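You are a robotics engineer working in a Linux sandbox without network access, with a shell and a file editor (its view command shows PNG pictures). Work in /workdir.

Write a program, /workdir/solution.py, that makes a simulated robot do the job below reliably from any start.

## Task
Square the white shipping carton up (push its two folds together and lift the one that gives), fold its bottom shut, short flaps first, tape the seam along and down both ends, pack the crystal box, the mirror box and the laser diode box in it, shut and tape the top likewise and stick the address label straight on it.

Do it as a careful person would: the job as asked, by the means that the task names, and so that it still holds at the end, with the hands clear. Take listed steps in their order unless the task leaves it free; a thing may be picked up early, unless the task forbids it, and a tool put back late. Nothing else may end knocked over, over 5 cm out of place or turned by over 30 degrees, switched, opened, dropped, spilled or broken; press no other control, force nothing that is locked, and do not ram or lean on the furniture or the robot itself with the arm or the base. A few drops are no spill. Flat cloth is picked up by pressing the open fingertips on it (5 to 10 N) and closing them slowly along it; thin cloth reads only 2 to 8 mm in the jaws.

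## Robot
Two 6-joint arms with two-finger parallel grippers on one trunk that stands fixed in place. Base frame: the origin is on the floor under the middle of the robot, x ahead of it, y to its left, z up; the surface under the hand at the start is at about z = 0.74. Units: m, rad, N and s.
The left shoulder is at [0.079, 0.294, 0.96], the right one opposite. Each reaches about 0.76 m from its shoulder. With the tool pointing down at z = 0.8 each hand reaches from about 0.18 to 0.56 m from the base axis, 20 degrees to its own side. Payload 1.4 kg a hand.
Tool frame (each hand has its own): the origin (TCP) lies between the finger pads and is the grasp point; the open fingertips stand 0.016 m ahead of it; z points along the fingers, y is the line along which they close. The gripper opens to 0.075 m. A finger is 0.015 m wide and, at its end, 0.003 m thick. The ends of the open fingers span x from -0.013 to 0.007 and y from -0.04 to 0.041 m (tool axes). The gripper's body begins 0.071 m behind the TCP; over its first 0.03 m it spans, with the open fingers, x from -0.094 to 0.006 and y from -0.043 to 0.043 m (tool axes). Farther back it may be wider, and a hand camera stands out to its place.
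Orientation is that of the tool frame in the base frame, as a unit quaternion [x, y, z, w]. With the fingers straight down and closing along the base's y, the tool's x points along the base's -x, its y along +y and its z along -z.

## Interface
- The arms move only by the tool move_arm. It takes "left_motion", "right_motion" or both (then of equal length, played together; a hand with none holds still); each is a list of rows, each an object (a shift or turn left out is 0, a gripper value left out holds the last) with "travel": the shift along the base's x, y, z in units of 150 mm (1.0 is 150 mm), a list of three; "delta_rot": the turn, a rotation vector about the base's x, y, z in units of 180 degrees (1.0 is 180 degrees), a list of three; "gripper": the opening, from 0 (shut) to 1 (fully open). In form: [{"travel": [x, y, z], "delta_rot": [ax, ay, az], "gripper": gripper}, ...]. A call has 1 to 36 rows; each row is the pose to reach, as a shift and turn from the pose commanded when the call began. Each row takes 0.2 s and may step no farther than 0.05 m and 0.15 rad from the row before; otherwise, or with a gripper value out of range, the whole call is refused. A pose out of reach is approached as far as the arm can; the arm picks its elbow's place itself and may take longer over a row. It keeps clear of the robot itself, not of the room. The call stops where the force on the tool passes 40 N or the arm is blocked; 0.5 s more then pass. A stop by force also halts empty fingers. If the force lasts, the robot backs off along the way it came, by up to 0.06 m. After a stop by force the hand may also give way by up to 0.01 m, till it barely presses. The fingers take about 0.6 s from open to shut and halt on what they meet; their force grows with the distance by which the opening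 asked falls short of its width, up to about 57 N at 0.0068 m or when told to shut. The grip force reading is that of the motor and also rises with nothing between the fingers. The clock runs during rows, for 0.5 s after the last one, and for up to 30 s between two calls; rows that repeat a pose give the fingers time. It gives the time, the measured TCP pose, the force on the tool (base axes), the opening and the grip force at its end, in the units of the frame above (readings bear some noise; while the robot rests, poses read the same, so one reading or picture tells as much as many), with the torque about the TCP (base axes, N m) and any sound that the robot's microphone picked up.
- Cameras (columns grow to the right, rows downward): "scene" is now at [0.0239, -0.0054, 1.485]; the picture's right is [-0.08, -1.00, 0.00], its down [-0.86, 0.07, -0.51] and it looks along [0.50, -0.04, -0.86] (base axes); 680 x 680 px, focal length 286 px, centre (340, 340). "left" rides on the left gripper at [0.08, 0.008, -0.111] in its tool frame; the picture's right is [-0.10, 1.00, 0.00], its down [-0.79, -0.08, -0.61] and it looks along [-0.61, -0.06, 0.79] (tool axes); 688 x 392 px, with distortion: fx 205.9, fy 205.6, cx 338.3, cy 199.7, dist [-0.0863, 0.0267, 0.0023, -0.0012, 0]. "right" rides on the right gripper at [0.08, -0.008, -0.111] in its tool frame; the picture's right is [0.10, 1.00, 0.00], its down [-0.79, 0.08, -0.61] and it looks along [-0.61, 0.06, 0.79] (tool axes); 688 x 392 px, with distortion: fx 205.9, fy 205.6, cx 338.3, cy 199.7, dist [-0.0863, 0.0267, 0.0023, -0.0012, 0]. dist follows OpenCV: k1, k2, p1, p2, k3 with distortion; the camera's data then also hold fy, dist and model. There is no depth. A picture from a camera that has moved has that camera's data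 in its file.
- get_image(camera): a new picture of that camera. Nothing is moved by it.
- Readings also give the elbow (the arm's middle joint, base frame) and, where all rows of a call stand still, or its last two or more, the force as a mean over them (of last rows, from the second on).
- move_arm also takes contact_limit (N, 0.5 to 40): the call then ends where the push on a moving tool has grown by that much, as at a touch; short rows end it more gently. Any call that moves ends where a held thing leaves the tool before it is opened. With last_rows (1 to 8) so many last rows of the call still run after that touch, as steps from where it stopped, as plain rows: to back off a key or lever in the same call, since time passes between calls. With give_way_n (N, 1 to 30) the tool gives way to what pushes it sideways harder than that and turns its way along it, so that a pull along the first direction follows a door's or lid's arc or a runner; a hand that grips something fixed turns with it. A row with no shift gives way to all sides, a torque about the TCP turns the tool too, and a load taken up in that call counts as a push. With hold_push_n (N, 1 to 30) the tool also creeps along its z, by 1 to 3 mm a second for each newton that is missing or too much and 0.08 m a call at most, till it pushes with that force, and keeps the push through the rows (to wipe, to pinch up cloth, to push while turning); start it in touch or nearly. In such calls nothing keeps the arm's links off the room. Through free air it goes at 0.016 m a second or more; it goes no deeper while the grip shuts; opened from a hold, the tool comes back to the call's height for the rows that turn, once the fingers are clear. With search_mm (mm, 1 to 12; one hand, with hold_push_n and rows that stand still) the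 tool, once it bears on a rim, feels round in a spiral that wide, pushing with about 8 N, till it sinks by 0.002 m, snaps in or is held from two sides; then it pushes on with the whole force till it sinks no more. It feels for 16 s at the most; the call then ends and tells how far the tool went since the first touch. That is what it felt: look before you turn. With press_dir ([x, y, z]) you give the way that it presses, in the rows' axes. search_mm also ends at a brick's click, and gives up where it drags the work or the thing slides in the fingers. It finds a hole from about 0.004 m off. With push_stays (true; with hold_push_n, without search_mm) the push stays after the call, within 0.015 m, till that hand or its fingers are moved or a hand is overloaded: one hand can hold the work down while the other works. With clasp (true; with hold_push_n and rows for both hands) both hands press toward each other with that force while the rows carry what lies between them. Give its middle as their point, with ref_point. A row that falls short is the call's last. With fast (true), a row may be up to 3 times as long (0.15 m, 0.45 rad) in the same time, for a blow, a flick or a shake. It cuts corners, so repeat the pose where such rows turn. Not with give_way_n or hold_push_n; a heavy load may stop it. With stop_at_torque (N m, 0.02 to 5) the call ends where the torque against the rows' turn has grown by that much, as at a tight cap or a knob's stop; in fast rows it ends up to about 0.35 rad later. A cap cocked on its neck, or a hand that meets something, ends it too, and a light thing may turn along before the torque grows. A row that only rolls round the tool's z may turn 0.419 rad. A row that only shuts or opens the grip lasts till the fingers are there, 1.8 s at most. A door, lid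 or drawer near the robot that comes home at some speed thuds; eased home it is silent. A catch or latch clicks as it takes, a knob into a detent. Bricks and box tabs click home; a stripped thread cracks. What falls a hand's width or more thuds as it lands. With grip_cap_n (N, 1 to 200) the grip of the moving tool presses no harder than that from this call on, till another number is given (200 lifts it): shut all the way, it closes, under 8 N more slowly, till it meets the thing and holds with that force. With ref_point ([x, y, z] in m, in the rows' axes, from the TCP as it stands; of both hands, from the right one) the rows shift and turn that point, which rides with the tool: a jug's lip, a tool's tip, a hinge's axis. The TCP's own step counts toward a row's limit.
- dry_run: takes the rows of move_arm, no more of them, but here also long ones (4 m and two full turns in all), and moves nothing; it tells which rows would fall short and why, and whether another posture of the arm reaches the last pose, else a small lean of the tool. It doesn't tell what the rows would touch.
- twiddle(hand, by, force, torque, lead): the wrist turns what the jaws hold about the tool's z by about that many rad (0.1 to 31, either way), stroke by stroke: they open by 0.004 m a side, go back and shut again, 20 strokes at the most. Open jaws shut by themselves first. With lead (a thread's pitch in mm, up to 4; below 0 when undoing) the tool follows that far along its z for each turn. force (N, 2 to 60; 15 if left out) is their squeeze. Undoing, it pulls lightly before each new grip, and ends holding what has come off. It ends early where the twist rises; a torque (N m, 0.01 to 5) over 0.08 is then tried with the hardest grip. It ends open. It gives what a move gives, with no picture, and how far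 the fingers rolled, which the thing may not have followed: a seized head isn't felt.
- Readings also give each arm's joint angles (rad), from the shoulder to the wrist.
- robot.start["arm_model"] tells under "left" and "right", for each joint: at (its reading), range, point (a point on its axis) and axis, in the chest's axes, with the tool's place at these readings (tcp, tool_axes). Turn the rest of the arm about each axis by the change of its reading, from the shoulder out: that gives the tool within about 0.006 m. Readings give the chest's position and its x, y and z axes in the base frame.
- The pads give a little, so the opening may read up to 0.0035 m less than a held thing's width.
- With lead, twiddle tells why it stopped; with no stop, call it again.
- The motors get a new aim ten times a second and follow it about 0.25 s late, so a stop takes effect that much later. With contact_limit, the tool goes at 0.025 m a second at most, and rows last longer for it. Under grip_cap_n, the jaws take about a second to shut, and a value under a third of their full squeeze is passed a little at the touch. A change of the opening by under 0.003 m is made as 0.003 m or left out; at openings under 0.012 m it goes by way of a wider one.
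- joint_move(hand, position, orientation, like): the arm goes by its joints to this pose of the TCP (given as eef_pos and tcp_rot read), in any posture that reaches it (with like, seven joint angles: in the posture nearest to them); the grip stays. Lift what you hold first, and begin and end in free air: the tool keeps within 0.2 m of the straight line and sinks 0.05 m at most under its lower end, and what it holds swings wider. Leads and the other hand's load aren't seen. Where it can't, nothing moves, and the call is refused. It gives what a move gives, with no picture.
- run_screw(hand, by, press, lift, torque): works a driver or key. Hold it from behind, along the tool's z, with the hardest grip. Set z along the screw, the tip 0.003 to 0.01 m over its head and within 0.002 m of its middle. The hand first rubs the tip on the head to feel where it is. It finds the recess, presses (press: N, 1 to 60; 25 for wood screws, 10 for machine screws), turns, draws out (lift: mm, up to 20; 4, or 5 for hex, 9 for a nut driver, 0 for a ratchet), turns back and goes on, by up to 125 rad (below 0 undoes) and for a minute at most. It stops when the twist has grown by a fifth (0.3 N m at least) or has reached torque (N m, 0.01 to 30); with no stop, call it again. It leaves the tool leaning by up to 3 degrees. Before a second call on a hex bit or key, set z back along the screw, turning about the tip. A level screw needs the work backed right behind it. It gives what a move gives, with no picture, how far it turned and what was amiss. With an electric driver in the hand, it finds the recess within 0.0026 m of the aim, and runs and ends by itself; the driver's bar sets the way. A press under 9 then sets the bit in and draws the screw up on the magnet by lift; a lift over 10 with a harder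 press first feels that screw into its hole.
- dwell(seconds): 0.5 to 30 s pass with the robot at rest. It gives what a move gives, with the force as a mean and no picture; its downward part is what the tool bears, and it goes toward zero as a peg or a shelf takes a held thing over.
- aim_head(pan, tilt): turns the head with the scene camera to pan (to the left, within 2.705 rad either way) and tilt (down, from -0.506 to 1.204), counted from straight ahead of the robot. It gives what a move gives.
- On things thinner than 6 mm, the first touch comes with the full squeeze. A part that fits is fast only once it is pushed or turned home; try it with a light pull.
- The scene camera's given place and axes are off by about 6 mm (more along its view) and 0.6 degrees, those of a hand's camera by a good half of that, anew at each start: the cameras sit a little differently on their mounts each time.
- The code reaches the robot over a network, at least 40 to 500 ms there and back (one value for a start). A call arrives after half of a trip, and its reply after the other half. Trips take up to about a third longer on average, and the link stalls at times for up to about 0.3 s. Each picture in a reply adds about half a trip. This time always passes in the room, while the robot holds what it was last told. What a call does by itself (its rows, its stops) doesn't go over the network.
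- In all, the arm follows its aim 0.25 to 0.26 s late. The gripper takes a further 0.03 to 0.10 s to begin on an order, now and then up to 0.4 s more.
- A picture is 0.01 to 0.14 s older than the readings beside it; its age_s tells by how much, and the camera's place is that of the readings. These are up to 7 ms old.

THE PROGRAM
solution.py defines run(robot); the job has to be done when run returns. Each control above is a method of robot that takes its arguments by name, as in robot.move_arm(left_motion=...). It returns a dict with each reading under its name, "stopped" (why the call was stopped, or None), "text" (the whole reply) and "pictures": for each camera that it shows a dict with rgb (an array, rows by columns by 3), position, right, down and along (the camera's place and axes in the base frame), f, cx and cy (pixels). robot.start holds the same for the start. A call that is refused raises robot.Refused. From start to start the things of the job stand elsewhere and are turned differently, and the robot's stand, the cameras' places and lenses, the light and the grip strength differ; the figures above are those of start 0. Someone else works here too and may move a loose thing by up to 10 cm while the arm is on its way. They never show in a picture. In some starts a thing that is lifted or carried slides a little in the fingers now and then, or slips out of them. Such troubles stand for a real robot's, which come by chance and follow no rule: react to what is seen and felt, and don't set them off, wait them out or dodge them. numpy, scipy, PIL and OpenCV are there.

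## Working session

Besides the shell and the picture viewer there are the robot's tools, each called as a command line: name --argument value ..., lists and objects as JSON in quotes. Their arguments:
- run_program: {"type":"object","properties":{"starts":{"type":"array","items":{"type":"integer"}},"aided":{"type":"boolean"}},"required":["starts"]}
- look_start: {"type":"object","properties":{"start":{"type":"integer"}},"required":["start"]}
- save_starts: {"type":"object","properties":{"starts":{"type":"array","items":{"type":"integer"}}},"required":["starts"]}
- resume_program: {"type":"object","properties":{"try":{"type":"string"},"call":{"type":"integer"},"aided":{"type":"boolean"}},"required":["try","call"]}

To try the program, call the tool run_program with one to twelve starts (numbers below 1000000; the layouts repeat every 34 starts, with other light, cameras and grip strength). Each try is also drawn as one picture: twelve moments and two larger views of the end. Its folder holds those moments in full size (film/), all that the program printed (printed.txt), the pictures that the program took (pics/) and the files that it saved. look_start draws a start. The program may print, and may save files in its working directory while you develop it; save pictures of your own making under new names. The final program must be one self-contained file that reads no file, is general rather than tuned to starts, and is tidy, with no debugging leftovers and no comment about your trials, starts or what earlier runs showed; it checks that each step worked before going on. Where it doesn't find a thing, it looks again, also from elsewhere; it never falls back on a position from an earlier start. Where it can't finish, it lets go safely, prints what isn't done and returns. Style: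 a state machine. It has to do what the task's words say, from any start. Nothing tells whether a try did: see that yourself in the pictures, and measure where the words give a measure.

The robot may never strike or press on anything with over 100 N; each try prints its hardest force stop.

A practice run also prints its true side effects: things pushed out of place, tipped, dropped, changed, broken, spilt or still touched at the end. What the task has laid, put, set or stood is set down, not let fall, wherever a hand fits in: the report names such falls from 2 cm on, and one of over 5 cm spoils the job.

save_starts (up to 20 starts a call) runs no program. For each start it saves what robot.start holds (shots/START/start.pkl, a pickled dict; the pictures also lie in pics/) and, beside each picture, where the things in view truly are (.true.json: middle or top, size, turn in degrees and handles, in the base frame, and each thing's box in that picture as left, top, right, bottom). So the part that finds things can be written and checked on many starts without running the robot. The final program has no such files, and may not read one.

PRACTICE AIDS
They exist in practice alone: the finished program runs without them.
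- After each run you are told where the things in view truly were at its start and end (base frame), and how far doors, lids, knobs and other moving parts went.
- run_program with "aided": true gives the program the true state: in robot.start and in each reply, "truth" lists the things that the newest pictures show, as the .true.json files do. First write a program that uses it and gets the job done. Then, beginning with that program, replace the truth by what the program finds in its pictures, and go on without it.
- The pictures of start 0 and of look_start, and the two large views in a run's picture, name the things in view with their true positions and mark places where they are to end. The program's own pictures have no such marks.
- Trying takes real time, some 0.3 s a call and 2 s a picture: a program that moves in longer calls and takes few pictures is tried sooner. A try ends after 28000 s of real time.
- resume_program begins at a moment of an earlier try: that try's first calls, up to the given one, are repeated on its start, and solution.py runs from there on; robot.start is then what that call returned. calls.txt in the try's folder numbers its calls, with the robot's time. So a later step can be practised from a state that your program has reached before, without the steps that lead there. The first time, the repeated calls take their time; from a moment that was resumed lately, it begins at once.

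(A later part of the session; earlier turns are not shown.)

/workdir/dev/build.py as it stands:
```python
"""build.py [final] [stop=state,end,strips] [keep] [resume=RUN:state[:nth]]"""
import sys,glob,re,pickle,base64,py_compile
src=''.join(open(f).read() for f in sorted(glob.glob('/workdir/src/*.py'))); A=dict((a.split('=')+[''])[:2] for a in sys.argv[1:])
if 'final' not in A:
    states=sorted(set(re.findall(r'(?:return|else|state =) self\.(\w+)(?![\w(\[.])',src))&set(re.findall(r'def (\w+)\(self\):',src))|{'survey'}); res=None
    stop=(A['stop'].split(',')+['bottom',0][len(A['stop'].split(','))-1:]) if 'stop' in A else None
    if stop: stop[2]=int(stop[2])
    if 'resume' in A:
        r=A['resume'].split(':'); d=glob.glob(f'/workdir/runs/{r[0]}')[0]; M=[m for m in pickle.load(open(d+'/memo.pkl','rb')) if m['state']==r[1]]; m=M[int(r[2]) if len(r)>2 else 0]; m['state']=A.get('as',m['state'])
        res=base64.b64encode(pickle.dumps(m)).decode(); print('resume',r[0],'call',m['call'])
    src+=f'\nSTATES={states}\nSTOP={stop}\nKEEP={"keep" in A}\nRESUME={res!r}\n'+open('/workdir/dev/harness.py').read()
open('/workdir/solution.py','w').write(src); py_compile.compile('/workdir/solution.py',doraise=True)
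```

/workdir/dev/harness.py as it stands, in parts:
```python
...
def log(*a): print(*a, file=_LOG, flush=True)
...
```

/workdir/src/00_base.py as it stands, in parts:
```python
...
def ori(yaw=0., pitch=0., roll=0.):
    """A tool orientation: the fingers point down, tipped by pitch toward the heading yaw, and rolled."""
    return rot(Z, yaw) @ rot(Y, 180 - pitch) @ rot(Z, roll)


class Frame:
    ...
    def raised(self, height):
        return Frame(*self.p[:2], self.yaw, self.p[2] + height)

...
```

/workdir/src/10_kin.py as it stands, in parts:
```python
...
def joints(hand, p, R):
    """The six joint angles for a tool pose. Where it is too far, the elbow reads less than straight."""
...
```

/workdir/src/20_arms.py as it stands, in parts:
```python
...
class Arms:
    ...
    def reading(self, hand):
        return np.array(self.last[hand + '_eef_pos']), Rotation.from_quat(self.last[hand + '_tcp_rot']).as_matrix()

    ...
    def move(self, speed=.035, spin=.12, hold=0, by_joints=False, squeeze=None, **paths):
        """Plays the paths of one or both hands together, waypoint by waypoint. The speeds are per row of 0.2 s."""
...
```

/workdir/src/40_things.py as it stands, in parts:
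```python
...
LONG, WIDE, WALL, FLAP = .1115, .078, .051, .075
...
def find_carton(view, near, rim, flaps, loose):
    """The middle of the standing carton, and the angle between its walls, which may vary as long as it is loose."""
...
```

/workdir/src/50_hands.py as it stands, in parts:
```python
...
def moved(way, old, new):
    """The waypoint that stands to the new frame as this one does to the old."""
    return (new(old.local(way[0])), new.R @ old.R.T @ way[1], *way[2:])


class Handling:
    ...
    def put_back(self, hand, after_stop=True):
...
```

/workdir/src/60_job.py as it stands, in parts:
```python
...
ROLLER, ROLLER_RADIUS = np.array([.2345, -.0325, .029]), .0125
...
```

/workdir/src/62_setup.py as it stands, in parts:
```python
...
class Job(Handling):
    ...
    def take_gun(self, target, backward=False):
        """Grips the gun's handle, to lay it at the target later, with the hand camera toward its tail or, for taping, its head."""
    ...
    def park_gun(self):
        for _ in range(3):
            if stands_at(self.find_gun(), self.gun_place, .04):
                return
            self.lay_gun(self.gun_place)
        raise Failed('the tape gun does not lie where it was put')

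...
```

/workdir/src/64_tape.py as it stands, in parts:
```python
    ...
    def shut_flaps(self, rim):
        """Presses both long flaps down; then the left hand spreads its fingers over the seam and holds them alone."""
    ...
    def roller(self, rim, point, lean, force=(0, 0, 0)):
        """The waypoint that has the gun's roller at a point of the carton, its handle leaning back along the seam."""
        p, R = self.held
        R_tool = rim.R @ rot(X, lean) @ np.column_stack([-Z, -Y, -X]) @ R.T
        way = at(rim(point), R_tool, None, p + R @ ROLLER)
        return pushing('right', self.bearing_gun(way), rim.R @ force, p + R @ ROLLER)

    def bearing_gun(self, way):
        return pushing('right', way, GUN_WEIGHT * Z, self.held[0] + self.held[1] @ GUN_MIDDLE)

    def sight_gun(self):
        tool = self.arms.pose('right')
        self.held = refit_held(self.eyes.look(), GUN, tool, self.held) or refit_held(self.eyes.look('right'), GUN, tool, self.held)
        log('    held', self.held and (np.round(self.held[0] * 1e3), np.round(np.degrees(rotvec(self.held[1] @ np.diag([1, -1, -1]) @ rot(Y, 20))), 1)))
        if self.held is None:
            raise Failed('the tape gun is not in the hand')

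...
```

```bash
cd /workdir; grep -B4 -A1 STOP runs/155*/log.txt | cut -c1-1500
```

```text
  215 [377] roll:1573<tape:1606 l e[0,2,-7] a1 F[-1,-6,-6] g60 m35 r e[7,-2,14] a3 F[-1,9,4] g22 m40 LAG67 H[78,-28,27] gf54 rip  | C[0.333, -0.059, 0.867] y-96 t90 rz0.866 w89 bab=90 leb=90 rib=90 frb=90
    roll [   0. -108.  -35.] 5.5 [8. 0. 5.] 18.0 [-16.  -1. -15.] rip
  216 [378] roll:1573<tape:1606 l e[0,2,-7] a1 F[-1,-6,-6] g60 m35 r e[7,-2,15] a3 F[-1,9,4] g22 m35 LAG67 H[78,-28,28] gf53 rip  | C[0.333, -0.059, 0.866] y-96 t90 w89 bab=90 leb=90 rib=90 frb=90
    roll [   0. -106.  -48.] 5.5 [5. 0. 2.] 18.0 [-19.  -1. -16.] rip
   STOP {'stopped': 'stopped in row 2 (right hand): the arm was blocked; the commanded pose is now the measured one', 'time_s': 379.0, 'left_eef_pos': [0.413, 0.0296, 0.9165], 'left_tcp_rot': [0.044, 0.952, -0.303, -0.016], 'left_wrist_force': [1.6, 0.1, -0.2], 'left_moment': [-0.03, 0.0, -0.05], 'left_finger_gap': 0.0601, 'left_grip_force': 0.1, 'left_joint angles': [0.415, 0.651, 0.0, 1.344, 0.932, 0.99, 0.387], 'left_elbow': [0.2249, 0.2271, 1.17], 'right_eef_pos': [0.3492, -0.296, 1.0652], 'right_tcp_rot': [0.112, 0.789, 0.04, 0.603], 'right_wrist_force': [-0.8, -1.6, -1.9], 'right_moment': [-0.14, -0.07, -0.06], 'right_finger_gap': 0.0218, 'right_grip_force': 53.4, 'right_joint angles': [0.042, -0.859, 0.0, 2.513, 0.192, 1.682, 0.239], 'right_elbow': [-0.1199, -0.3069, 1.1329], "left joints allow a turn about the tool's z of": [2.443, -1.571], "right joints allow a turn about the tool's z of": [1.745, -2.269], 'chest position': [0.0002, -0.0001, 0.9601], 'chest axes': [[1.0, 0.0, 0.0], [0.0, 1.0, 0.0], [0.0, 0.0, 1.0]], 'head pan, tilt': [-0.199, 1.098], 'heard': 'snap', 'stops so far': 1, 'stopped in row 2 (right hand)': 'the arm was blocked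; the commanded pose is now the measured one'}
  217 [379] roll:1573<tape:1606 l e[0,0,0] a0 F[0,0,0] g60 m35 r e[0,0,0] a0 F[0,0,0] g22 m31 H[81,-19,27] gf53 snap stopped in row 2 (right hand): the arm was blocked; the commanded pose is now the measured one | C[0.333, -0.059, 0.866] y-96 t90 w89 bab=90 leb=90 rib=90 frb=90
```

```bash
cd /workdir; grep -h -B2 "blocked" runs/105_start92/log.txt runs/100_start9/log.txt | grep -v "ODD\|^!!" | cut -c1-260; grep -l blocked runs/*/log.txt | tr '\n' ' '; grep -h "roll \[" runs/154_start194/log.txt | sed -n 1,14p;  grep -h "held (" runs/154_start194/log.txt runs/154_start195/log.txt
```

```text
  212 [410] roll:1360<tape:1393 l e[0,9,-6] a2 F[0,-4,-8] g60 m37 r e[3,1,4] a1 F[-2,3,4] g22 m45 H[80,-19,28] gf53   | C[0.337, -0.071, 0.866] y-93 t90 w88 bab=90 leb=90 rib=90 frb=90
    roll [   0. -124.  -25.] 2 [ 2.  0. -1.] 2.0 [-5. -3. -6.] 
  213 [412] roll:1360<tape:1393 l e[0,0,0] a0 F[0,0,0] g60 m37 r e[0,0,0] a0 F[0,0,0] g22 m44 H[80,-18,27] gf53 rip, snap stopped in row 2 (right hand): the arm was blocked; the commanded pose is now the measured one | C[0.338, -0.07, 0.866] y-93 t90 w88 bab=9
--
  220 [411] take_brace:1306<tape:1378 l e[3,9,-6] a3 F[0,-2,-8] g60 m41 H[78,-12,-1] gf54   | C[0.341, -0.077, 0.866] y-92 t90 w88 bab=90 leb=90 rib=90 frb=90
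     row 13 19 [ -5.6 -45.8 135.8 -17.9   5.4  16.8] [ -5.6 -44.1 137.9  -5.4   5.4  16. ] [-9.  1. 80.] [0.4, 0.2, -3.3]
  221 [415] tape:1379<probe:1563 r e[0,0,0] a0 F[0,0,0] g22 m37 H[81,-14,-3] gf54  stopped in row 14 (right hand): the arm was blocked; the commanded pose is now the measured one | C[0.341, -0.078, 0.866] y-92 t90 w88 bab=90 leb=90 rib=90 frb=90
the arm was stopped (stopped in row 14 (right hand): the arm was blocked; the commanded pose is now the measured one)
runs/057_start0/log.txt runs/064_start0/log.txt runs/084_start20/log.txt runs/094_start21/log.txt runs/094_start9/log.txt runs/096_start9/log.txt runs/099_start9/log.txt runs/100_start9/log.txt runs/105_start74/log.txt runs/105_start92/log.txt runs/122_start54/log.txt runs/136_start67/log.txt runs/149_start101/log.txt runs/154_start194/log.txt runs/155_start194/log.txt     roll [ 0. 16. 28.] 0 [3. 4. 1.] -12.0 [-3. -4. -1.] 
    roll [ 0. 16. 28.] 0 [3. 4. 2.] -12.0 [-6. -8. -2.] 
    roll [ 0. 16. 28.] 1.5 [-13. -15.   0.] 4.0 [ 2.  1. -2.] 
    roll [ 0. 16. 13.] 2 [-1. -3.  0.] 9.0 [ 3.  3. -2.] 
    roll [ 0. 16.  7.] 3.5 [-0. -1.  0.] 11.0 [ 3.  4. -2.] rip
    roll [ 0. 16.  5.] 5.5 [-2. -0.  0.] 13.0 [ 4.  4. -2.] 
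    roll [0. 0. 3.] 5.5 [-2. 13.  0.] 13.0 [ 5. -4. -2.] 
    roll [  0. -17.   3.] 5.5 [-1.  4.  0.] 14.0 [ 6. -6. -2.] rip
    roll [  0. -34.   3.] 5.5 [-0.  1.  0.] 14.0 [ 6. -7. -2.] rip
    roll [  0. -51.   3.] 5.5 [0. 1. 0.] 14.0 [ 6. -8. -2.] rip
    roll [  0. -68.   3.] 5.5 [1. 2. 0.] 13.0 [ 5. -9. -2.] rip
    roll [  0. -85.   3.] 5.5 [ 0. -0.  0.] 13.0 [ 5. -9. -2.] rip
    roll [  0. -99.   3.] 5.5 [0. 1. 0.] 13.0 [ 5. -9. -2.] rip
    roll [ 0. 16. 28.] 0 [2. 8. 2.] -12.0 [-2. -8. -2.] 
    held (array([-9.,  1., 28.]), array([ 0.8,  1.3, -0.2]))
    held (array([-8., -0., 30.]), array([0.7, 2.3, 0.2]))
    held (array([-8.,  0., 27.]), array([ 0.6,  1.6, -0.2]))
    held (array([-7., -0., 28.]), array([ 0.7,  1.6, -0. ]))
    held (array([-7.,  1., 29.]), array([ 0.8,  1.3, -0.2]))
    held (array([-8.,  1., 29.]), array([0.6, 1.7, 0. ]))
    held (array([-8.,  0., 30.]), array([ 0.8,  1.5, -0.2]))
    held (array([-9.,  0., 28.]), array([0.7, 1.2, 0.2]))
    held (array([-11.,   1.,  25.]), array([0.5, 1.7, 0.3]))
    held (array([-12.,   1.,  24.]), array([0.5, 1.5, 0.4]))
    held (array([-6.,  3., 29.]), array([ 0.1,  1.1, -1.1]))
    held (array([-7.,  3., 29.]), array([ 0.4,  0.5, -0.6]))
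    held (array([-8.,  3., 29.]), array([ 0.1,  1. , -0.5]))
    held (array([-9.,  3., 28.]), array([-0.1,  0.7, -0.1]))
```

```bash
cd /workdir; cat src/62_setup.py
```

```text
def clasp(middle, hand, roll, off, force):
    """The pads' ends on an end wall, steep enough to grip, as the carton is rolled about its middle."""
    R, s, (slant, spin, corner) = middle.R @ rot(Y, roll), SIDE[hand], {'left': (50, 0, -.008), 'right': (67, 180, .007)}[hand]
    way = at(middle.p + R @ [-.04, s * (LONG + off), .004], R @ rot(Y, -slant) @ ori(-90 * s, 72, spin), .05, [corner, 0, .016])
    return pushing(hand, way, -s * force * R[:, 1])


def stands_at(thing, place, within):
    return thing.off(place) < within and abs(wrap(thing.yaw - place.yaw)) < within * 300


def in_carton(carton, x, y, z, pitch, slant):
    """The left fingertips in the open carton, with the hand lengthwise in it."""
    return at(carton(x, y, z), carton.R @ rot(Y, -slant) @ ori(-90, pitch))


class Job(Handling):
    """The states of the job. Each looks, acts, checks its work and names the state that comes next."""

    def __init__(self, robot):
        super().__init__(robot)
        self.spot = Frame(.41, -.105, 0)
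        self.carton = self.gun = self.gun_home = self.gun_place = self.held = self.label = self.table_end = None
        self.boxes, self.end, self.strips, self.opening = {}, 'bottom', 0, 90.

    # ------------------------------------------------------------ getting ready

    def survey(self):
        self.robot.aim_head(pan=-.2, tilt=1.1)
        self.home()
        self.eyes.true_scene()
        flat = self.search('flat carton', find_flat, 'right')
        self.gun_home = self.find_gun()
        self.label = self.search('address label', find_label, 'left')
        self.boxes, self.table_end = {name: self.find_box(name) for name in BOXES}, table_end(self.eyes.look())
        things = [(FLAT[0], flat), (GUN[1], self.gun), (FEEDER[0], self.label)]
        things += [(box_parts(name)[0], box) for name, box in self.boxes.items()]
        for hand in HANDS:
            self.eyes.true_hand(hand, LOOKOUTS[hand], [Part(f(part.corners), part.inside, part.outside) for part, f in things])
            self.home(hand)
        if self.search('flat carton', find_flat, 'right').off(flat) > .004:
            raise Failed('the carton was moved while the hands were trued on it')
        self.spot = self.short_of_feeder(self.spot, (FLAT_HALF[0] + .012, .06))
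        return self.make_room

    def find_box(self, name):
        return self.search(name, lambda view: find_box(view, name, self.gun), 'left')

    def box_grasp(self, name, pitch, alongs, solids=()):
        """A grasp across a box's width, at one of these distances behind its middle, with the left hand tipped along it by about pitch.

        Gives the grasp and how far it keeps the hand from the things around.
        """
        length, width, height = BOXES[name][1]
        box = self.boxes[name] = self.find_box(name)
        ways = [(box.R @ rot(Z, angle), along, *lean) for lean in sorted(np.ndindex(5, 5), key=lambda k: np.hypot(k[0] - 2, 1.5 * (k[1] - 2)))
                for along in alongs for angle in range(0, 360, 90 if length == width else 180)]
        grasps = [at(box(0, 0, height - BOX_DEPTH) - along * R[:, 0], R @ rot(X, 7 * (side - 2)) @ ori(0, pitch + 9 * (ahead - 2)))
                  for R, along, side, ahead in ways]
        solids = [*solids, (self.label, FEEDER_SHAPE)] + [(f, box_parts(n)[0].corners) for n, f in self.boxes.items() if n != name]
        solids += [(self.table_end, ROOM_WALL)] if self.table_end.local(box.p)[0] < 0 else []
        path = self.arms.easiest('left', [[g, raised(g, .06)] for g in grasps], solids)
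        return path[0], clearance(path, solids)

    def take_box(self, name, grasp):
        return self.take('left', name, box_parts(name), self.boxes[name], grasp, BOXES[name][1][1], BOX_SQUEEZE)

    def in_the_way(self, points):
        """Which of the points lie where the carton or the left hand will be."""
        x, y, _ = self.spot.local(points).T
        return y < np.select([x < .02, x < .15], [.225, .172], .1)

    def short_of_feeder(self, frame, half, sweep=0.):
        """The frame, drawn toward the robot till a rectangle of these half sizes clears a feeder behind it, also while it turns by sweep."""
        feeder = np.concatenate([self.label(np.linspace(part.corners, part.corners[:, None], 12).reshape(-1, 3)) for part in FEEDER])
        for back in np.arange(0, .1, .002):
            places = [Frame(frame.p[0] - back, frame.p[1], frame.yaw + angle, frame.p[2]) for angle in np.linspace(0, sweep, 19)]
            if not any((abs(place.local(feeder)[:, :2]) < half).all(1).any() for place in places):
                return places[0]
        return frame

    def make_room(self):
        """Sets aside, one by one, the boxes that stand where the carton will be worked on."""
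        name = next((n for n, box in self.boxes.items() if self.in_the_way(box(box_parts(n)[0].corners)).any()), None)
        if name is None:
            return self.clear_gun
        self.set_aside(name)
        return self.make_room

    def set_aside(self, name, solids=()):
        """Moves a box to a free place within easy reach."""
        (length, width, _), corners = BOXES[name][1], box_parts(name)[0].corners
        grasp, _ = self.box_grasp(name, 8, (0, length / 2 - .015, .015 - length / 2), solids)
        box = self.boxes[name]
        free, askew = free_table(self.eyes.look(), [box(corners)]), box.yaw - heading(grasp[1][:, 1]) + 90
        outline = np.r_[corners, box.local(grasp[0] + np.outer([-1, 1], grasp[1][:, 1]) * (width / 2 + .012))]

        def worth(place):
            room, stretch = free(place(outline)).min(), abs(np.linalg.norm((place.p - shoulder('left'))[:2]) - .33)
            return room > .008, min(room, .04) - .05 * stretch - max(stretch - .1, 0) / 2

        points = self.spot(np.array([[x, y, 0] for x in np.arange(-.17, .26, .01) for y in np.arange(.13, .52, .01)]))
        places = [Frame(*p[:2], askew + heading(p - shoulder('left')) + angle) for p in points[free(points) > .03] for angle in (0, -25, 25)]
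        target = max((f for f in places if not self.in_the_way(f(corners) - [.008, .008, 0]).any()), key=worth, default=None)
        if target is None or not worth(target)[0]:
            raise Failed(f'there is no free place for the {name}')
        box, grasp = self.take_box(name, grasp)
        down, lift = moved(grasp, box, target), .055 if clearance(
            [(box.p + t * (target.p - box.p) + .07 * Z, grasp[1]) for t in np.linspace(0, 1, 6)], [(self.label, FEEDER_SHAPE)]) > .03 else .095
        self.arms.move(.025, left=[raised(grasp, lift)])
        self.arms.move(.025, by_joints=True, left=[raised(down, lift)])
        self.arms.move(.012, hold=1, left=[raised(down, -.002)])
        self.let_go('left', width)
        self.home('left')
        self.boxes[name] = self.find_box(name)

    def find_gun(self):
        """Finds the tape gun, and lays it on its plate if it has fallen otherwise."""
        for _ in range(4):
            self.gun, parts = self.search('tape gun', find_gun, 'right')
            if parts is GUN:
                return self.gun
            if parts is OVERTURNED_GUN:
                self.turn_gun_over()
            else:
                self.topple_gun(parts)
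        raise Failed('the tape gun stays on its wrong side')

    def drag_gun(self, parts):
        """Presses the fingertips on the gun's head and draws that to the gun's place, or out from the robot's side."""
        head = np.append(parts[1].corners[:, :2].mean(0), parts[1].corners[:, 2].max())
        end = self.gun(head) - .06 * Y if self.gun.p[0] < BESIDE else self.gun_place(head * Z)
        arms, points = self.arms, np.linspace(self.gun(head), end, 5)
        path = arms.easiest('right', [[raised(at(points[0], R), .07, 0.)] + [at(point, R) for point in points] for R in (
            ori(heading(points[0] - shoulder('right')) + yaw, pitch) for pitch in (15, 25, 35, 42, 55) for yaw in (0, 45, 90))], self.solids())
        arms.move(by_joints=True, right=path[:1])
        arms.move(.015, right=[raised(path[1], .01), pushing('right', path[1], -5 * Z)])
        arms.move(.012, hold=1, right=[pushing('right', way, 2.5 * unit(points[-1] - points[0]) - 5 * Z) for way in path[2:]])
        arms.shift(.02, right=[.02 * Z, .08 * Z])

    def solids(self, flaps=.05):
        return [(self.carton, block(WIDE, LONG, (0, RIM[self.end] + flaps)))] if self.carton else []

    def gun_places(self, angles, *movable):
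        """Places for the gun beside the carton, each with how well its roll, its handle and its nose are on bare table."""
        free = free_table(self.eyes.look(), [self.gun(GUN_SHAPE), self.gun(GUN_SHAPE * [1, -1, 1]), *movable])
        places = [Frame(*self.spot(x, y)[:2], self.spot.yaw + angle) for angle in angles
                  for y in (-.36, -.35, -.37, -.34, -.33, -.32) for x in (-.01, .01, -.03, .03, .05, -.05)]
        return [(f, np.minimum(free(f([[.13, .029, 0], [0, 0, 0], [.25, 0, 0]])) / [.065, .03, .04], 1.)) for f in places]

    def gun_path(self, parts, paths):
        """The easiest of these paths with the gun, each from a grasp upward and on. Where there is none, the gun is dragged nearer."""
        if self.gun_place and not any(self.arms.margin('right', path) > -.02 and clearance(path[:2], self.solids()) > 0 for path in paths):
            self.drag_gun(parts)
            raise Failed('the tape gun had to be dragged within reach')
        return self.arms.easiest('right', paths, self.solids())

    def topple_gun(self, parts):
        """Grips the handle of the gun that stands on its roll and twists it past its balance, toward its plate if the arm can."""
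        arms, gun, handle = self.arms, self.gun, parts[0].corners.mean(0) + .004 * Z

        def tipped(side, angle, R):
            pivot, twist = gun(0, side * .029), rot(gun.R[:, 0], -side * angle)
            return pivot + twist @ (gun(handle) - pivot), twist @ R

        holds = [(side, ori(gun.yaw + angle, pitch)) for side in (-1, 1) for pitch in (0, 15, -15, 30, -30) for angle in (0, 180)]
        path = self.gun_path(parts, [[tipped(side, 0, R), raised(tipped(side, 0, R), .08), tipped(side, 25, R), tipped(side, 50, R)] for side, R in holds])
        seen, _ = self.take('right', 'tape gun', parts, gun, path[0], .034, 20)
        self.way_back['right'], arms.carrying = None, False
        arms.move(.01, .07, right=[moved(way, gun, seen) for way in path[2:]])
        arms.fingers('right', .06, 200)
        self.ease_off('right')
        self.home('right')

    def turn_gun_over(self):
        """Lifts the fallen gun's handle in a light grip till the gun hangs from it, and lays it down on its other side."""
        arms, gun = self.arms, self.gun
        places = sorted(self.gun_places((-110, -130, -90, -150, -70, -170)), key=lambda place: -place[1].min())
        grasps = [(gun(-.02, 0, .027), ori(gun.yaw + angle, pitch)) for pitch in (0, 15, -15, 28, -28) for angle in (0, 180)]
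        grasp = self.gun_path(OVERTURNED_GUN, [[g, raised(g, .08)] for g in grasps])[0]
        facing = -np.sign(grasp[1][:, 1] @ gun.R[:, 1])
        path = arms.easiest('right', [[(f(.25 - .27 * sin(a), 0, z + .27 * cos(a)), ori(f.yaw + 90 * (1 - facing), facing * pitch))
                                       for a, z, pitch in ((35, .1, 20), (20, .06, 35), (20, .022, 35), (40, .022, 30), (60, .025, 25), (75, .027, 20), (90, .028, 15))]
                                      for f, room in places if room.min() > .9 * places[0][1].min()])
        _, grasp = self.take('right', 'tape gun', OVERTURNED_GUN, gun, grasp, HANDLE_WIDTH, 7)
        arms.move(.015, right=[raised(grasp, .08)])
        arms.move(.015, .08, by_joints=True, hold=2, right=path[:1])
        self.way_back['right'] = path[3:]
        arms.move(.012, .06, hold=1, right=path[1:])
        self.let_go('right', HANDLE_WIDTH)
        self.home('right')

    def gun_way(self, target):
        """The places over which the gun gets to a target. To or from the robot's side it is turned back there, where its nose has room."""
        far = (self.gun.p[0] < BESIDE) != (target.p[0] < BESIDE)
        return [Frame(0, -.54, end.yaw) for end in (self.gun, target) if far] + [target]

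    def take_gun(self, target, backward=False):
        """Grips the gun's handle, to lay it at the target later, with the hand camera toward its tail or, for taping, its head."""
        gun = self.find_gun()
        holds = [(0, 180, -20)] if backward else product((0, 8, -8), (0, 180), (15, 8, 0, -8, 24, -14))
        grasps = [(gun(HANDLE_GRASP), gun.R @ rot(X, tilt) @ ori(angle, pitch)) for tilt, angle, pitch in holds]
        grasp = self.gun_path(GUN, [[g, raised(g, .08)] + [moved(g, gun, f) for f in self.gun_way(target)] for g in grasps])[0]
        self.gun, grasp = self.take('right', 'tape gun', GUN, gun, grasp, HANDLE_WIDTH, 200)
        R = grasp[1].T @ self.gun.R
        self.held = -R @ HANDLE_GRASP, R
        return grasp

    def lay_gun(self, target):
        """Carries the gun to another place on the table."""
        arms, grasp = self.arms, self.take_gun(target)
        arms.move(.015, right=[self.bearing_gun(raised(grasp, .045))])
        for place in self.gun_way(target):
            down = moved(grasp, self.gun, place)
            arms.move(.02, .09, by_joints=True, right=[self.bearing_gun(raised(down, .045))])
            self.check_hold('right', 'tape gun', HANDLE_WIDTH)
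            self.way_back['right'] = [raised(down, .045), down]
        arms.move(.008, hold=1, right=[down])
        self.let_go('right', HANDLE_WIDTH)
        self.home('right')

    def park_gun(self):
        for _ in range(3):
            if stands_at(self.find_gun(), self.gun_place, .04):
                return
            self.lay_gun(self.gun_place)
        raise Failed('the tape gun does not lie where it was put')

    def clear_gun(self):
        """Picks a place clear of the carton, where the hand can take the gun the way it is held for taping, and lays the gun there.

        A gun that lies back beside the robot is in nobody's way, and is only brought forward once it is needed;
        it is returned with its handle a little farther out, where the hand has room.
        """
        if self.find_gun().p[0] < BESIDE:
            handle = self.gun.p - np.clip(self.gun.p[1] + .515, 0, .04) * Y
            self.gun_home, self.gun_place = Frame(*handle[:2], heading(self.gun(.25, 0) - handle)), Frame(.275, -.465, -130)
        else:
            places = self.gun_places((-110, -120, -100, -130), self.search('flat carton', find_flat, 'right')(FLAT[0].corners))
            self.gun_place = max(places, key=lambda place: place[1][:2].min())[0]
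            self.park_gun()
        return self.slide_flat

    def slide_flat(self):
        """Slides the flat carton under two fingertips to the spot, square to it."""
        arms, flat = self.arms, self.search('flat carton', find_flat, 'right')
        target = Frame(*self.spot(.005, .008 - FLAT_SHIFT)[:2], self.spot.yaw)
< truncated lines 248-254 >
... def strokes(hand, angle, bias):
            s, across = SIDE[hand], rot(Z, self.spot.yaw + bias - angle / 2) @ Y
            across *= min(.15, (FLAT_HALF / (abs(across @ flat.R)[:2] + 1e-6)).min() - .025)
            tips = [flat.p + t * (target.p - flat.p) + rot(Z, t * angle) @ across * s + .006 * Z for t in np.linspace(0, 1, 6)]
            return [[raised(at(tips[0], R), .08, 0.)] + [at(tip, R) for tip in tips]
                    for R in (ori(-yaw * s, pitch) for yaw in (35, 55, 75, 90) for pitch in (10, 17, 25, 35, 45))]

        plan = max(((share * angle, bias) for share in (1, .6) for bias in (22, 10, 0, -10)),
                   key=lambda plan: min(.02, *(max(arms.margin(h, path) for path in strokes(h, *plan)) for h in HANDS)))
        paths = {h: arms.easiest(h, strokes(h, *plan)) for h in HANDS}
        arms.move(by_joints=True, **{h: path[:1] for h, path in paths.items()})
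        arms.move(.025, **{h: [raised(path[1], .02)] for h, path in paths.items()})
        arms.move(.008, **{h: [pushing(h, path[1], -4 * Z)] for h, path in paths.items()})
        arms.track(9., 2, .01, **{h: [(p + arms.pose(h)[0] - path[1][0], R) for p, R, _ in path[1:]] for h, path in paths.items()})
        arms.shift(.02, left=[.02 * Z, .08 * Z], right=[.02 * Z, .08 * Z])
        self.home()
        return self.slide_flat

    # ------------------------------------------------------------ setting the carton up

    def find_tube(self, or_flat=False):
        def find(view):
            tube = find_tube(view, self.spot, self.end == 'top')
            flat = find_flat(view) if or_flat and not tube else None
            return (Frame(*flat(0, FLAT_SHIFT)[:2], flat.yaw), 0) if flat else tube

        return self.search('lying carton', find, 'right')

    def find_carton(self, flaps):
        """The standing carton's frame at the height of its upper hinges."""
        loose = flaps.endswith('up') and self.end == 'bottom'
        self.carton, self.opening = self.search('carton', lambda view: find_carton(view, self.carton, RIM[self.end], flaps, loose), 'right')
        return self.carton.raised(RIM[self.end])

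    def follow_carton(self, flaps):
        """The standing carton's frame after the hands, which now hide much of it, may have pushed it along its seam."""
        view, parts = self.eyes.look(), standing_parts(RIM[self.end], flaps)
        pose, share = max((fit([(view, parts, lambda v: Frame(*v))], [*self.carton(0, y)[:2], self.carton.yaw], [.006, .015, 2], (8, 6, 4, 2.5))
                           for y in (0, .02)), key=lambda fitted: fitted[1])
        log('    follow', np.round(pose, 3), share)
        if share > .15:
            self.carton = Frame(*pose)
        return self.carton.raised(RIM[self.end])

    def stand(self, stage):
        return Frame(*self.spot(*STANDS[stage])[:2], self.spot.yaw)

    def carton_at(self, stage, flaps, within=.025):
        """Finds the standing carton, and brings it onto its stand with square corners if it is not so."""
        stand = self.stand(stage)
        for attempt in range(4):
            rim = self.find_carton(flaps)
            if stands_at(rim, stand, within * (1 + attempt / 2)) and 84 - attempt < self.opening < 96 + attempt:
                return rim
            (self.shove_carton if flaps == 'shut' else self.draw_carton)(rim, stand.raised(RIM[self.end]))
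            self.home()
            self.carton = stand
        raise Failed('the carton does not come to its stand')

    def draw_carton(self, rim, target):
        """Pinches both long flaps and draws the carton along by them; a loose one is drawn past square, since it springs back."""
        apart, opening = np.clip(.03 + .0015 * (rim.yaw - target.yaw), .03, .085), 93 if self.end == 'bottom' else 90

        def pinches(frame, opening, x, z, pitch, grip):
            return {h: [(frame(x - s * WIDE * sin(opening), s * (WIDE * cos(opening) + apart), z), frame.R @ ori(0, pitch, 90 * s) @ rot(Y, -25), grip)]
                    for h, s in SIDE.items()}

        arms = self.arms
        arms.move(by_joints=True, **pinches(rim, self.opening, -.008, .12, 18, .06))
        arms.move(.015, **pinches(rim, self.opening, -.005, .06, 11, .06))
        arms.move(hold=1, **pinches(rim, self.opening, -.005, .06, 11, .02))
        arms.move(hold=4, squeeze=20, **pinches(rim, self.opening, -.005, .06, 11, 0.))
        arms.move(.006, .04, hold=2, **pinches(target, opening, -.002, .06, 11, 0.))
        arms.move(hold=3, squeeze=200, **pinches(target, opening, -.002, .06, 11, .05))
        arms.move(.02, **pinches(target, opening, -.008, .12, 18, .05))

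    def shove_carton(self, rim, target):
        """Slides the shut carton along between both hands."""
        def clasps(frame, *steps):
            return {h: [clasp(frame.raised(z), h, *step) for z, *step in steps] for h in HANDS}

        self.arms.move(by_joints=True, **clasps(rim, (.03, 20, .03, 0)))
        self.arms.move(.015, **clasps(rim, (-.03, 0, .018, 0), (-.03, 0, .005, 0)))
        for frame in (rim, target):
            self.arms.move(.006, .04, hold=1, **clasps(frame, (-.03, 0, 0, 7)))
        self.arms.move(.012, **clasps(target, (-.03, 0, .018, 0), (.03, 20, .03, 0)))

    def square_up(self):
        """Pushes the folds together and lifts the right one, which gives; then swings one finger over the tube's top."""
        arms, (tube, start) = self.arms, self.find_tube(or_flat=True)

        def stop(z, force=0., tilt=34):
            way = at(tube(-.015, LONG - .004, z), tube.R @ rot(X, -tilt) @ ori(0, 30), 0.)
            return pushing('left', way, tube.R @ [0, -force, -1])

        def lift(opening, inward, above, x=-.035, tilt=0, swing=-90):
            R = tube.R @ rot(Z, swing) @ rot(X, tilt) @ ori(0, np.interp(opening, (20, 60), (12, 0)))
            return at(on_fold(tube, opening, x, inward, above), R, OPEN, [.007, -OPEN / 2, .016])

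        tube = Frame(*tube(0, .012)[:2], tube.yaw)
        arms.move(by_joints=True, left=[stop(.1)], right=[lift(start, -.03, .12)])
        arms.move(.018, left=[stop(.015)], right=[lift(start, -.027, .015)])
        arms.move(.006, hold=1, left=[stop(-.004)], right=[lift(start, -.027, -.003 - start * .0003)])
        if arms.miss('right') > .018:
            raise Failed('something is in the way beside the fold')
        floor = arms.pose('left')[0][2] - stop(0)[0][2] + .001
        for most, rise, tilt in ((17, 12, 34), (17, 12, 46), (19, 20, 50)):
            arms.move(.006, left=[stop(floor, 0, tilt)], right=[lift(start, .018, -.002 - start * .0003)])
            for force, opening in () if start else ((6, rise), (most, rise), (7, rise + 6)):
                arms.move(.01, hold=1, left=[stop(floor, .85 * force, tilt)], right=[pushing('right', lift(opening, 0, -.003), force * tube.R[:, 1])])
            arms.move(.008, left=[stop(floor, 2)], right=[lift(max(start, 35), .018, -.009), lift(max(start, 50), .015, -.012)])
            if (arms.goal['right'][0] - arms.pose('right')[0]) @ tube.R[:, 1] < .035:
                break
        else:
            arms.move(.01, left=[stop(floor)], right=[lift(start, .01, 0), lift(start, -.02, 0)])
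            raise Failed('the fold did not give')
        arms.move(.008, left=[stop(floor, 1)], right=[lift(a, .015, -.002 - a * .0002) for a in (70, 85)])
        arms.move(.015, .1, right=[lift(85, .015, -.016, -.015, 27)] + [lift(87, .015, -.016, -.015, 27, a) for a in (-60, -30, 0)])
        self.press_top(tube, 88, .07)
        arms.shift(.02, left=[[0, .015, .035], [-.02, .1, .15]])
        self.overfold(tube, .07)
        return self.check_square

    def press_top(self, tube, opening, inward):
        self.arms.move(.005, hold=1, right=[pushing('right', on_top(tube, opening, inward), tube.R @ [0, 2, -8], LEFT_TIP)])

    def overfold(self, tube, inward):
        """Drags the tube's top past square, since it springs back."""
        arms = self.arms
        arms.move(.008, hold=5, right=[pushing('right', on_top(tube, a, inward), tube.R @ [0, 3, -8], LEFT_TIP) for a in (100, 110, 120, 130, 136)])
        arms.rest(8)
        arms.move(.01, right=[raised(on_top(tube, a, inward), z) for a, z in ((130, .004), (120, .008), (110, .012), (102, .03))])
        arms.shift(right=[tube.R @ [-.03, -.1, .04]])
        self.home()

    def check_square(self):
        if is_flat(self.eyes.look(), self.spot):
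            return self.slide_flat
        tube, opening = self.find_tube()
        if not 55 < opening < 88:
            return self.square_up if opening < 70 else self.stand_up
        self.arms.move(by_joints=True, right=[raised(on_top(tube, opening, .05), .06, OPEN)])
        self.arms.move(.015, right=[raised(on_top(tube, opening, .05), .005)])
        self.press_top(tube, opening, .05)
        self.overfold(tube, .05)
        return self.check_square

    def stand_up(self):
        """Pinches the upper long flap on the near side and draws the lying carton up onto its far end."""
        arms, (tube, opening) = self.arms, self.find_tube()
        rim, place = RIM[self.end], self.stand('bottom' if self.end == 'bottom' else 'packing')
        hinge, pivot = tube(-WALL, -.15 * cos(opening), 2 * WIDE - .002), Frame(*tube(tube.local(place.p) * X)[:2], tube.yaw)
        lifts = [(pivot, -.06, max(.055, .2 - rim), 40), (pivot, -.02, .115, 15), (pivot, .045, .088, 14), (place, .066, .06, 12), (place, .066, .12, 22)]

        def path(lean):
            hold = lambda yaw, pitch: ori(yaw, pitch, -90) @ rot(Y, lean)
            return [(hinge + tube.R @ shift, hold(tube.yaw, 60), .06) for shift in ([-.11, -.06, .11], [-.105, 0, .03], [-.06, 0, .005], [-.045, 0, .026])] + [
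                (frame(x, 0, rim + z), hold(frame.yaw, pitch)) for frame, x, z, pitch in lifts]

        ways = arms.easiest('right', [path(lean) for lean in (-20, -30, -10)])
        arms.move(by_joints=True, right=ways[:1])
        arms.move(.02, right=ways[1:3])
        arms.move(.008, hold=3, squeeze=200, right=[(*ways[3][:2], 0.)])
        arms.move(.015, .06, right=ways[4:6])
        arms.move(.01, .06, right=ways[6:7])
        arms.move(.006, .06, right=ways[7:8])
        arms.fingers('right', .04)
        arms.move(.02, right=ways[8:])
        self.home('right')
        self.carton = place
        return self.check_standing

    def check_standing(self):
        view = self.eyes.look()
        if self.end == 'bottom' and is_flat(view, self.spot):
            return self.slide_flat
        if find_tube(view, self.spot, self.end == 'top'):
            return self.check_square if self.end == 'bottom' else self.stand_up
        return self.fold_short_flaps if self.end == 'bottom' else self.pack

    def bend(self, **paths):
        self.arms.move(.008, hold=2, **paths)
        if self.arms.miss(*paths) > .03:
            raise Failed('a flap does not go down')

    def fold_short_flaps(self):
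        """Bends each short flap past level, since it springs back, while the other hand props the carton."""
        arms, rim = self.arms, self.carton_at(self.end, 'up')
        strokes = ((6, 1.8), (14, 3.8), (28, 4.4), (45, 4.4), (62, 4.4), (80, 4.4), (97, 4.4))
        for hand, other in OTHER.items():
            arms.move(by_joints=True, **{hand: [backed(poke(rim, hand, 0, .012), .04, .044)], other: [prop(rim, other, .05)]})
            arms.move(.015, **{hand: [poke(rim, hand, 0, .004)], other: [prop(rim, other, .002)]})
            for angle, force in strokes:
                paths = {hand: [poke(rim, hand, angle, 0, force)], other: [prop(rim, other, 0, force * max(cos(angle + 6), 0))]}
                arms.move(.006, .06, hold=2 * (angle == 97), **paths)
            if arms.miss(hand) > .015 or arms.push(hand, TIP)[2] > -1.8:
                raise Failed('a short flap does not go down')
            arms.move(.015, **{hand: [raised(poke(rim, hand, 85), .01), raised(poke(rim, hand, 55), .045), poke(rim, hand, 20, .06)],
                               other: [prop(rim, other, .002), prop(rim, other, .01), prop(rim, other, .05)]})
        self.home()
        return self.fold_long_flaps

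    def fold_long_flaps(self):
        """The right hand holds the short flaps down while the far long one is bent in, and that one while the near one is."""
        arms, rim = self.arms, self.carton_at(self.end, 'long ones up', .03)

        def keel(y, z):
            return at(rim(-.03, y, z), rim.R @ ori(96, 47, 180), 0., [-.0535, 0, -.0275])

        def pinch(side, angle, grip=0., y=.088, off=0.):
            return over(rim, 'left', on_flap(side * X, angle, .056, off) + y * Y, 65 if side > 0 else 86, grip, side * angle)

        def take(side):
            arms.move(left=[pinch(side, 0, .05, .15)])
            arms.track(left=[pinch(side, 0, .05, .12), pinch(side, 0, .05)], again=1)
            arms.fingers('left', 0., 20)
            arms.track(left=[pinch(side, a) for a in (12, 24, 36, 48)])

        def tip(hand, angle, off=0.):
            return on_long_flap(rim, hand, angle, .035 * SIDE[hand], off)

        via = [(rim(-.02, -.14, .12), rim.R @ ori(70, 40), 0.), (rim(-.03, -.09, .125), rim.R @ ori(80, 47, 90))]
        arms.move(by_joints=True, left=[over(rim, 'left', (0, .11, .09), 35)], right=via[:1])
        arms.move(right=[via[1], keel(-.05, .1)])
        arms.track(left=[over(rim, 'left', (0, .07, z), 35) for z in (.04, .01, -.01)],
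                   right=[keel(-.03, z) for z in (.08, .06, .04, .02)])
        arms.track(right=[keel(-.02, .005), keel(0, .003), keel(0, -.003)])
        arms.move(left=[over(rim, 'left', (0, .1, .05), 35), over(rim, 'left', (0, .15, .06), 50)])
        rim = self.follow_carton('long ones up')
        take(1)
        arms.move(.008, left=[pushing('left', pinch(1, 54), -2.5 * Z)])
        arms.shift(.02, right=[rim.R @ [-.005, -.025, .045], rim.R @ [.005, -.06, .105]])
        arms.move(right=via[::-1] + [tip('right', 55, .04)])
        self.bend(left=[pushing('left', pinch(1, a), -3 * Z) for a in (66, 76)])
        arms.move(.01, right=[tip('right', 76, .008), pushing('right', tip('right', 76), -4.5 * Z)])
        arms.move(hold=3, left=[pinch(1, 74, .028, off=.007)])
        arms.move(.012, left=[pinch(1, 74, .028, .14, .008)])
        self.bend(right=[pushing('right', tip('right', a), -force * Z) for a, force in ((84, 6), (90, 9))])
        arms.move(left=[pinch(1, 35, .05, .16)])
        take(-1)
        arms.track(left=[pinch(-1, a) for a in (60, 72, 72, 56, 40)])
        arms.fingers('left', .04)
        arms.move(.015, left=[pinch(-1, 38, .04, .14)])
        arms.move(left=[over(rim, 'left', (-.05, .14, .08), 55), tip('left', 30, .015)])
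        self.bend(left=[pushing('left', tip('left', a), rim.R @ flap_force(-X, a) * min(a / 40 - .8, 1)) for a in (45, 60, 75, 93)])
        arms.move(.02, **{h: [tip(h, 72), tip(h, 42, .015), over(rim, h, (-.02 * s, .13 * s, .085), 45, lean=15)] for h, s in SIDE.items()})
        self.home()
        return self.tape
```

View /workdir/runs/155_start194/film.png

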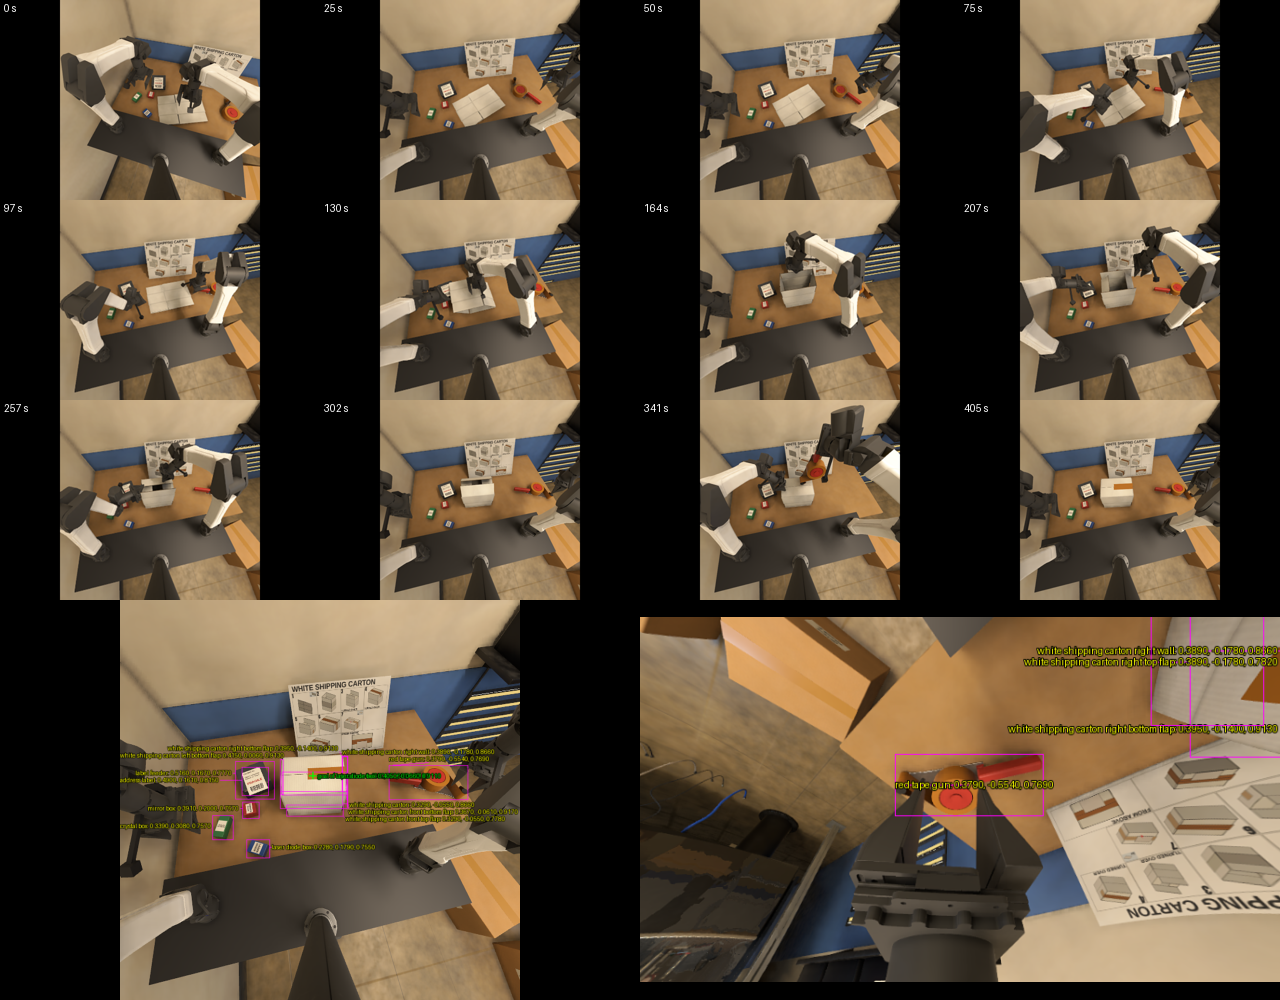

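```bash
cd /workdir; for r in 105_start74 122_start54 136_start67 149_start101 094_start21 096_start9 099_start9; do echo $r; grep -h "blocked" runs/$r/log.txt | grep -v "ODD\|^!!" | cut -c1-160; done; ls runs/155_start194/film
```

```text
105_start74
  233 [498] fold_long_flaps:1283 l e[0,0,0] a0 F[0,0,0] g0 m47  stopped in row 3 (left hand): the arm was blocked (hand on something outside); the commanded pos
122_start54
  70 [128] square_up:1233 l e[0,0,0] a0 F[0,0,0] g0 m32 r e[0,0,0] a0 F[0,0,0] g75 m44  stopped in row 12 (left hand): the arm was blocked (hand on something ou
136_start67
  782 [1506] lay_gun:1205<return_gun:1694 r e[0,0,0] a0 F[0,0,0] g24 m15 H[93,-31,11] gf53  stopped in row 27 (right hand): the arm was blocked; the commanded p
  815 [1566] topple_gun:1161<find_gun:1118 r e[0,0,0] a0 F[0,0,0] g34 m35  stopped in row 11 (right hand): the arm was blocked (forearm on something outside); t
  817 [1568] ease_off:900<recover:1769 r e[0,0,0] a0 F[0,0,0] g46 m35  stopped in row 2 (right hand): the arm was blocked (forearm on something outside); the co
  862 [1646] lay_gun:1205<return_gun:1694 r e[0,0,0] a0 F[0,0,0] g26 m37 H[77,2,11] gf53  stopped in row 6 (right hand): the arm was blocked; the commanded pose
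149_start101
  461 [886] set_aside:1121<pack:1680 l e[0,0,0] a0 F[0,0,0] g43 m6  stopped in row 4 (left hand): the arm was blocked; the commanded pose is now the measured on
094_start21
  120 [223] draw_carton:1114<carton_at:1102 l e[0,0,0] a0 F[0,0,0] g60 m9 r e[0,0,0] a0 F[0,0,0] g60 m8  stopped in row 27 (left hand): the arm was blocked (arm
  130 [248] draw_carton:1114<carton_at:1102 l e[0,0,0] a0 F[0,0,0] g60 m8 r e[0,0,0] a0 F[0,0,0] g60 m6  stopped in row 27 (left hand): the arm was blocked (arm
096_start9
  221 [417] tape:1382 r e[0,0,0] a0 F[0,0,0] g22 m29 H[80,-14,-3] gf54  stopped in row 19 (right hand): the arm was blocked; the commanded pose is now the measu
  272 [520] tape:1382 r e[0,0,0] a0 F[0,0,0] g22 m30 H[81,-15,-5] gf54 snap stopped in row 19 (right hand): the arm was blocked; the commanded pose is now the m
  323 [624] tape:1382 r e[0,0,0] a0 F[0,0,0] g22 m27 H[81,-14,-4] gf54 rip, snap stopped in row 19 (right hand): the arm was blocked; the commanded pose is now 
  385 [737] roll:1352<tape:1384 l e[0,0,0] a0 F[0,0,0] g60 m43 r e[0,0,0] a0 F[0,0,0] g22 m16 H[81,-17,-1] gf54 snap stopped in row 2 (right hand): the arm was 
099_start9
  229 [419] tape:1379<probe:1561 r e[0,0,0] a0 F[0,0,0] g22 m38 H[80,-15,-3] gf54  stopped in row 1 (right hand): the arm was blocked; the commanded pose is now
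the arm was stopped (stopped in row 1 (right hand): the arm was blocked; the commanded pose is now the measured one) time_s: 419.2
stopped in row 1 (right hand): the arm was blocked; the commanded pose is now the measured one
00_0s.png
01_25s.png
02_50s.png
03_75s.png
04_97s.png
05_130s.png
06_164s.png
07_207s.png
08_257s.png
09_302s.png
10_341s.png
11_405s.png
```

```bash
cd /workdir; cat > src/68_exp.py <<'E'

    def exp(self):
        self.park_gun()
        arms, rim = self.arms, self.find_carton('loose')
        self.shut_flaps(rim)
        grasp = self.take_gun(self.gun_place, backward=True)
        place = moved(grasp, self.gun, self.gun_place)
        via = [self.bearing_gun(way) for way in (raised(place, .03), raised(place, .1), (self.spot(.05, -.345, .27), ori(self.spot.yaw + 40, 34)))]
        rim = self.find_carton('shut')
        arms.move(.015, right=[self.bearing_gun(raised(grasp, .03))])
        self.way_back['right'] = via[::-1] + [place]
        arms.move(.03, .11, hold=1, right=via[1:] + [self.roller(rim, (0, -.16, .05), 18)])
        self.sight_gun()
        wall = -LONG - ROLLER_RADIUS
        for x in (0, -.015, .015):
            for z in (.0, -.018, -.019, -.02, -.021, -.022, -.024, -.03, -.04, -.05, -.06, -.061, -.062, -.07):
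                try:
                    arms.move(.008, .05, right=[self.roller(rim, (x, wall - .025, z), 18)])
                except Failed as e:
                    log('    FAILED', x, z)
                log('    X', x, z, np.round(np.degrees(joints('right', *arms.aim['right']) - joints('right', *arms.reading('right'))), 1), np.round(np.degrees(arms.last['right_joint angles']), 1),
                    np.round((arms.aim['right'][0] - arms.reading('right')[0]) * 1e3), arms.last['right_elbow'], arms.last['right_wrist_force'], arms.last['right_moment'])
        arms.move(.02, .08, right=[self.roller(rim, (0, -.2, .04), 18)])
        self.put_back('right', after_stop=False)
        return None
E
python3 dev/build.py resume=154_start194:tape:0 as=exp
```

```text
resume 154_start194 call 172
```

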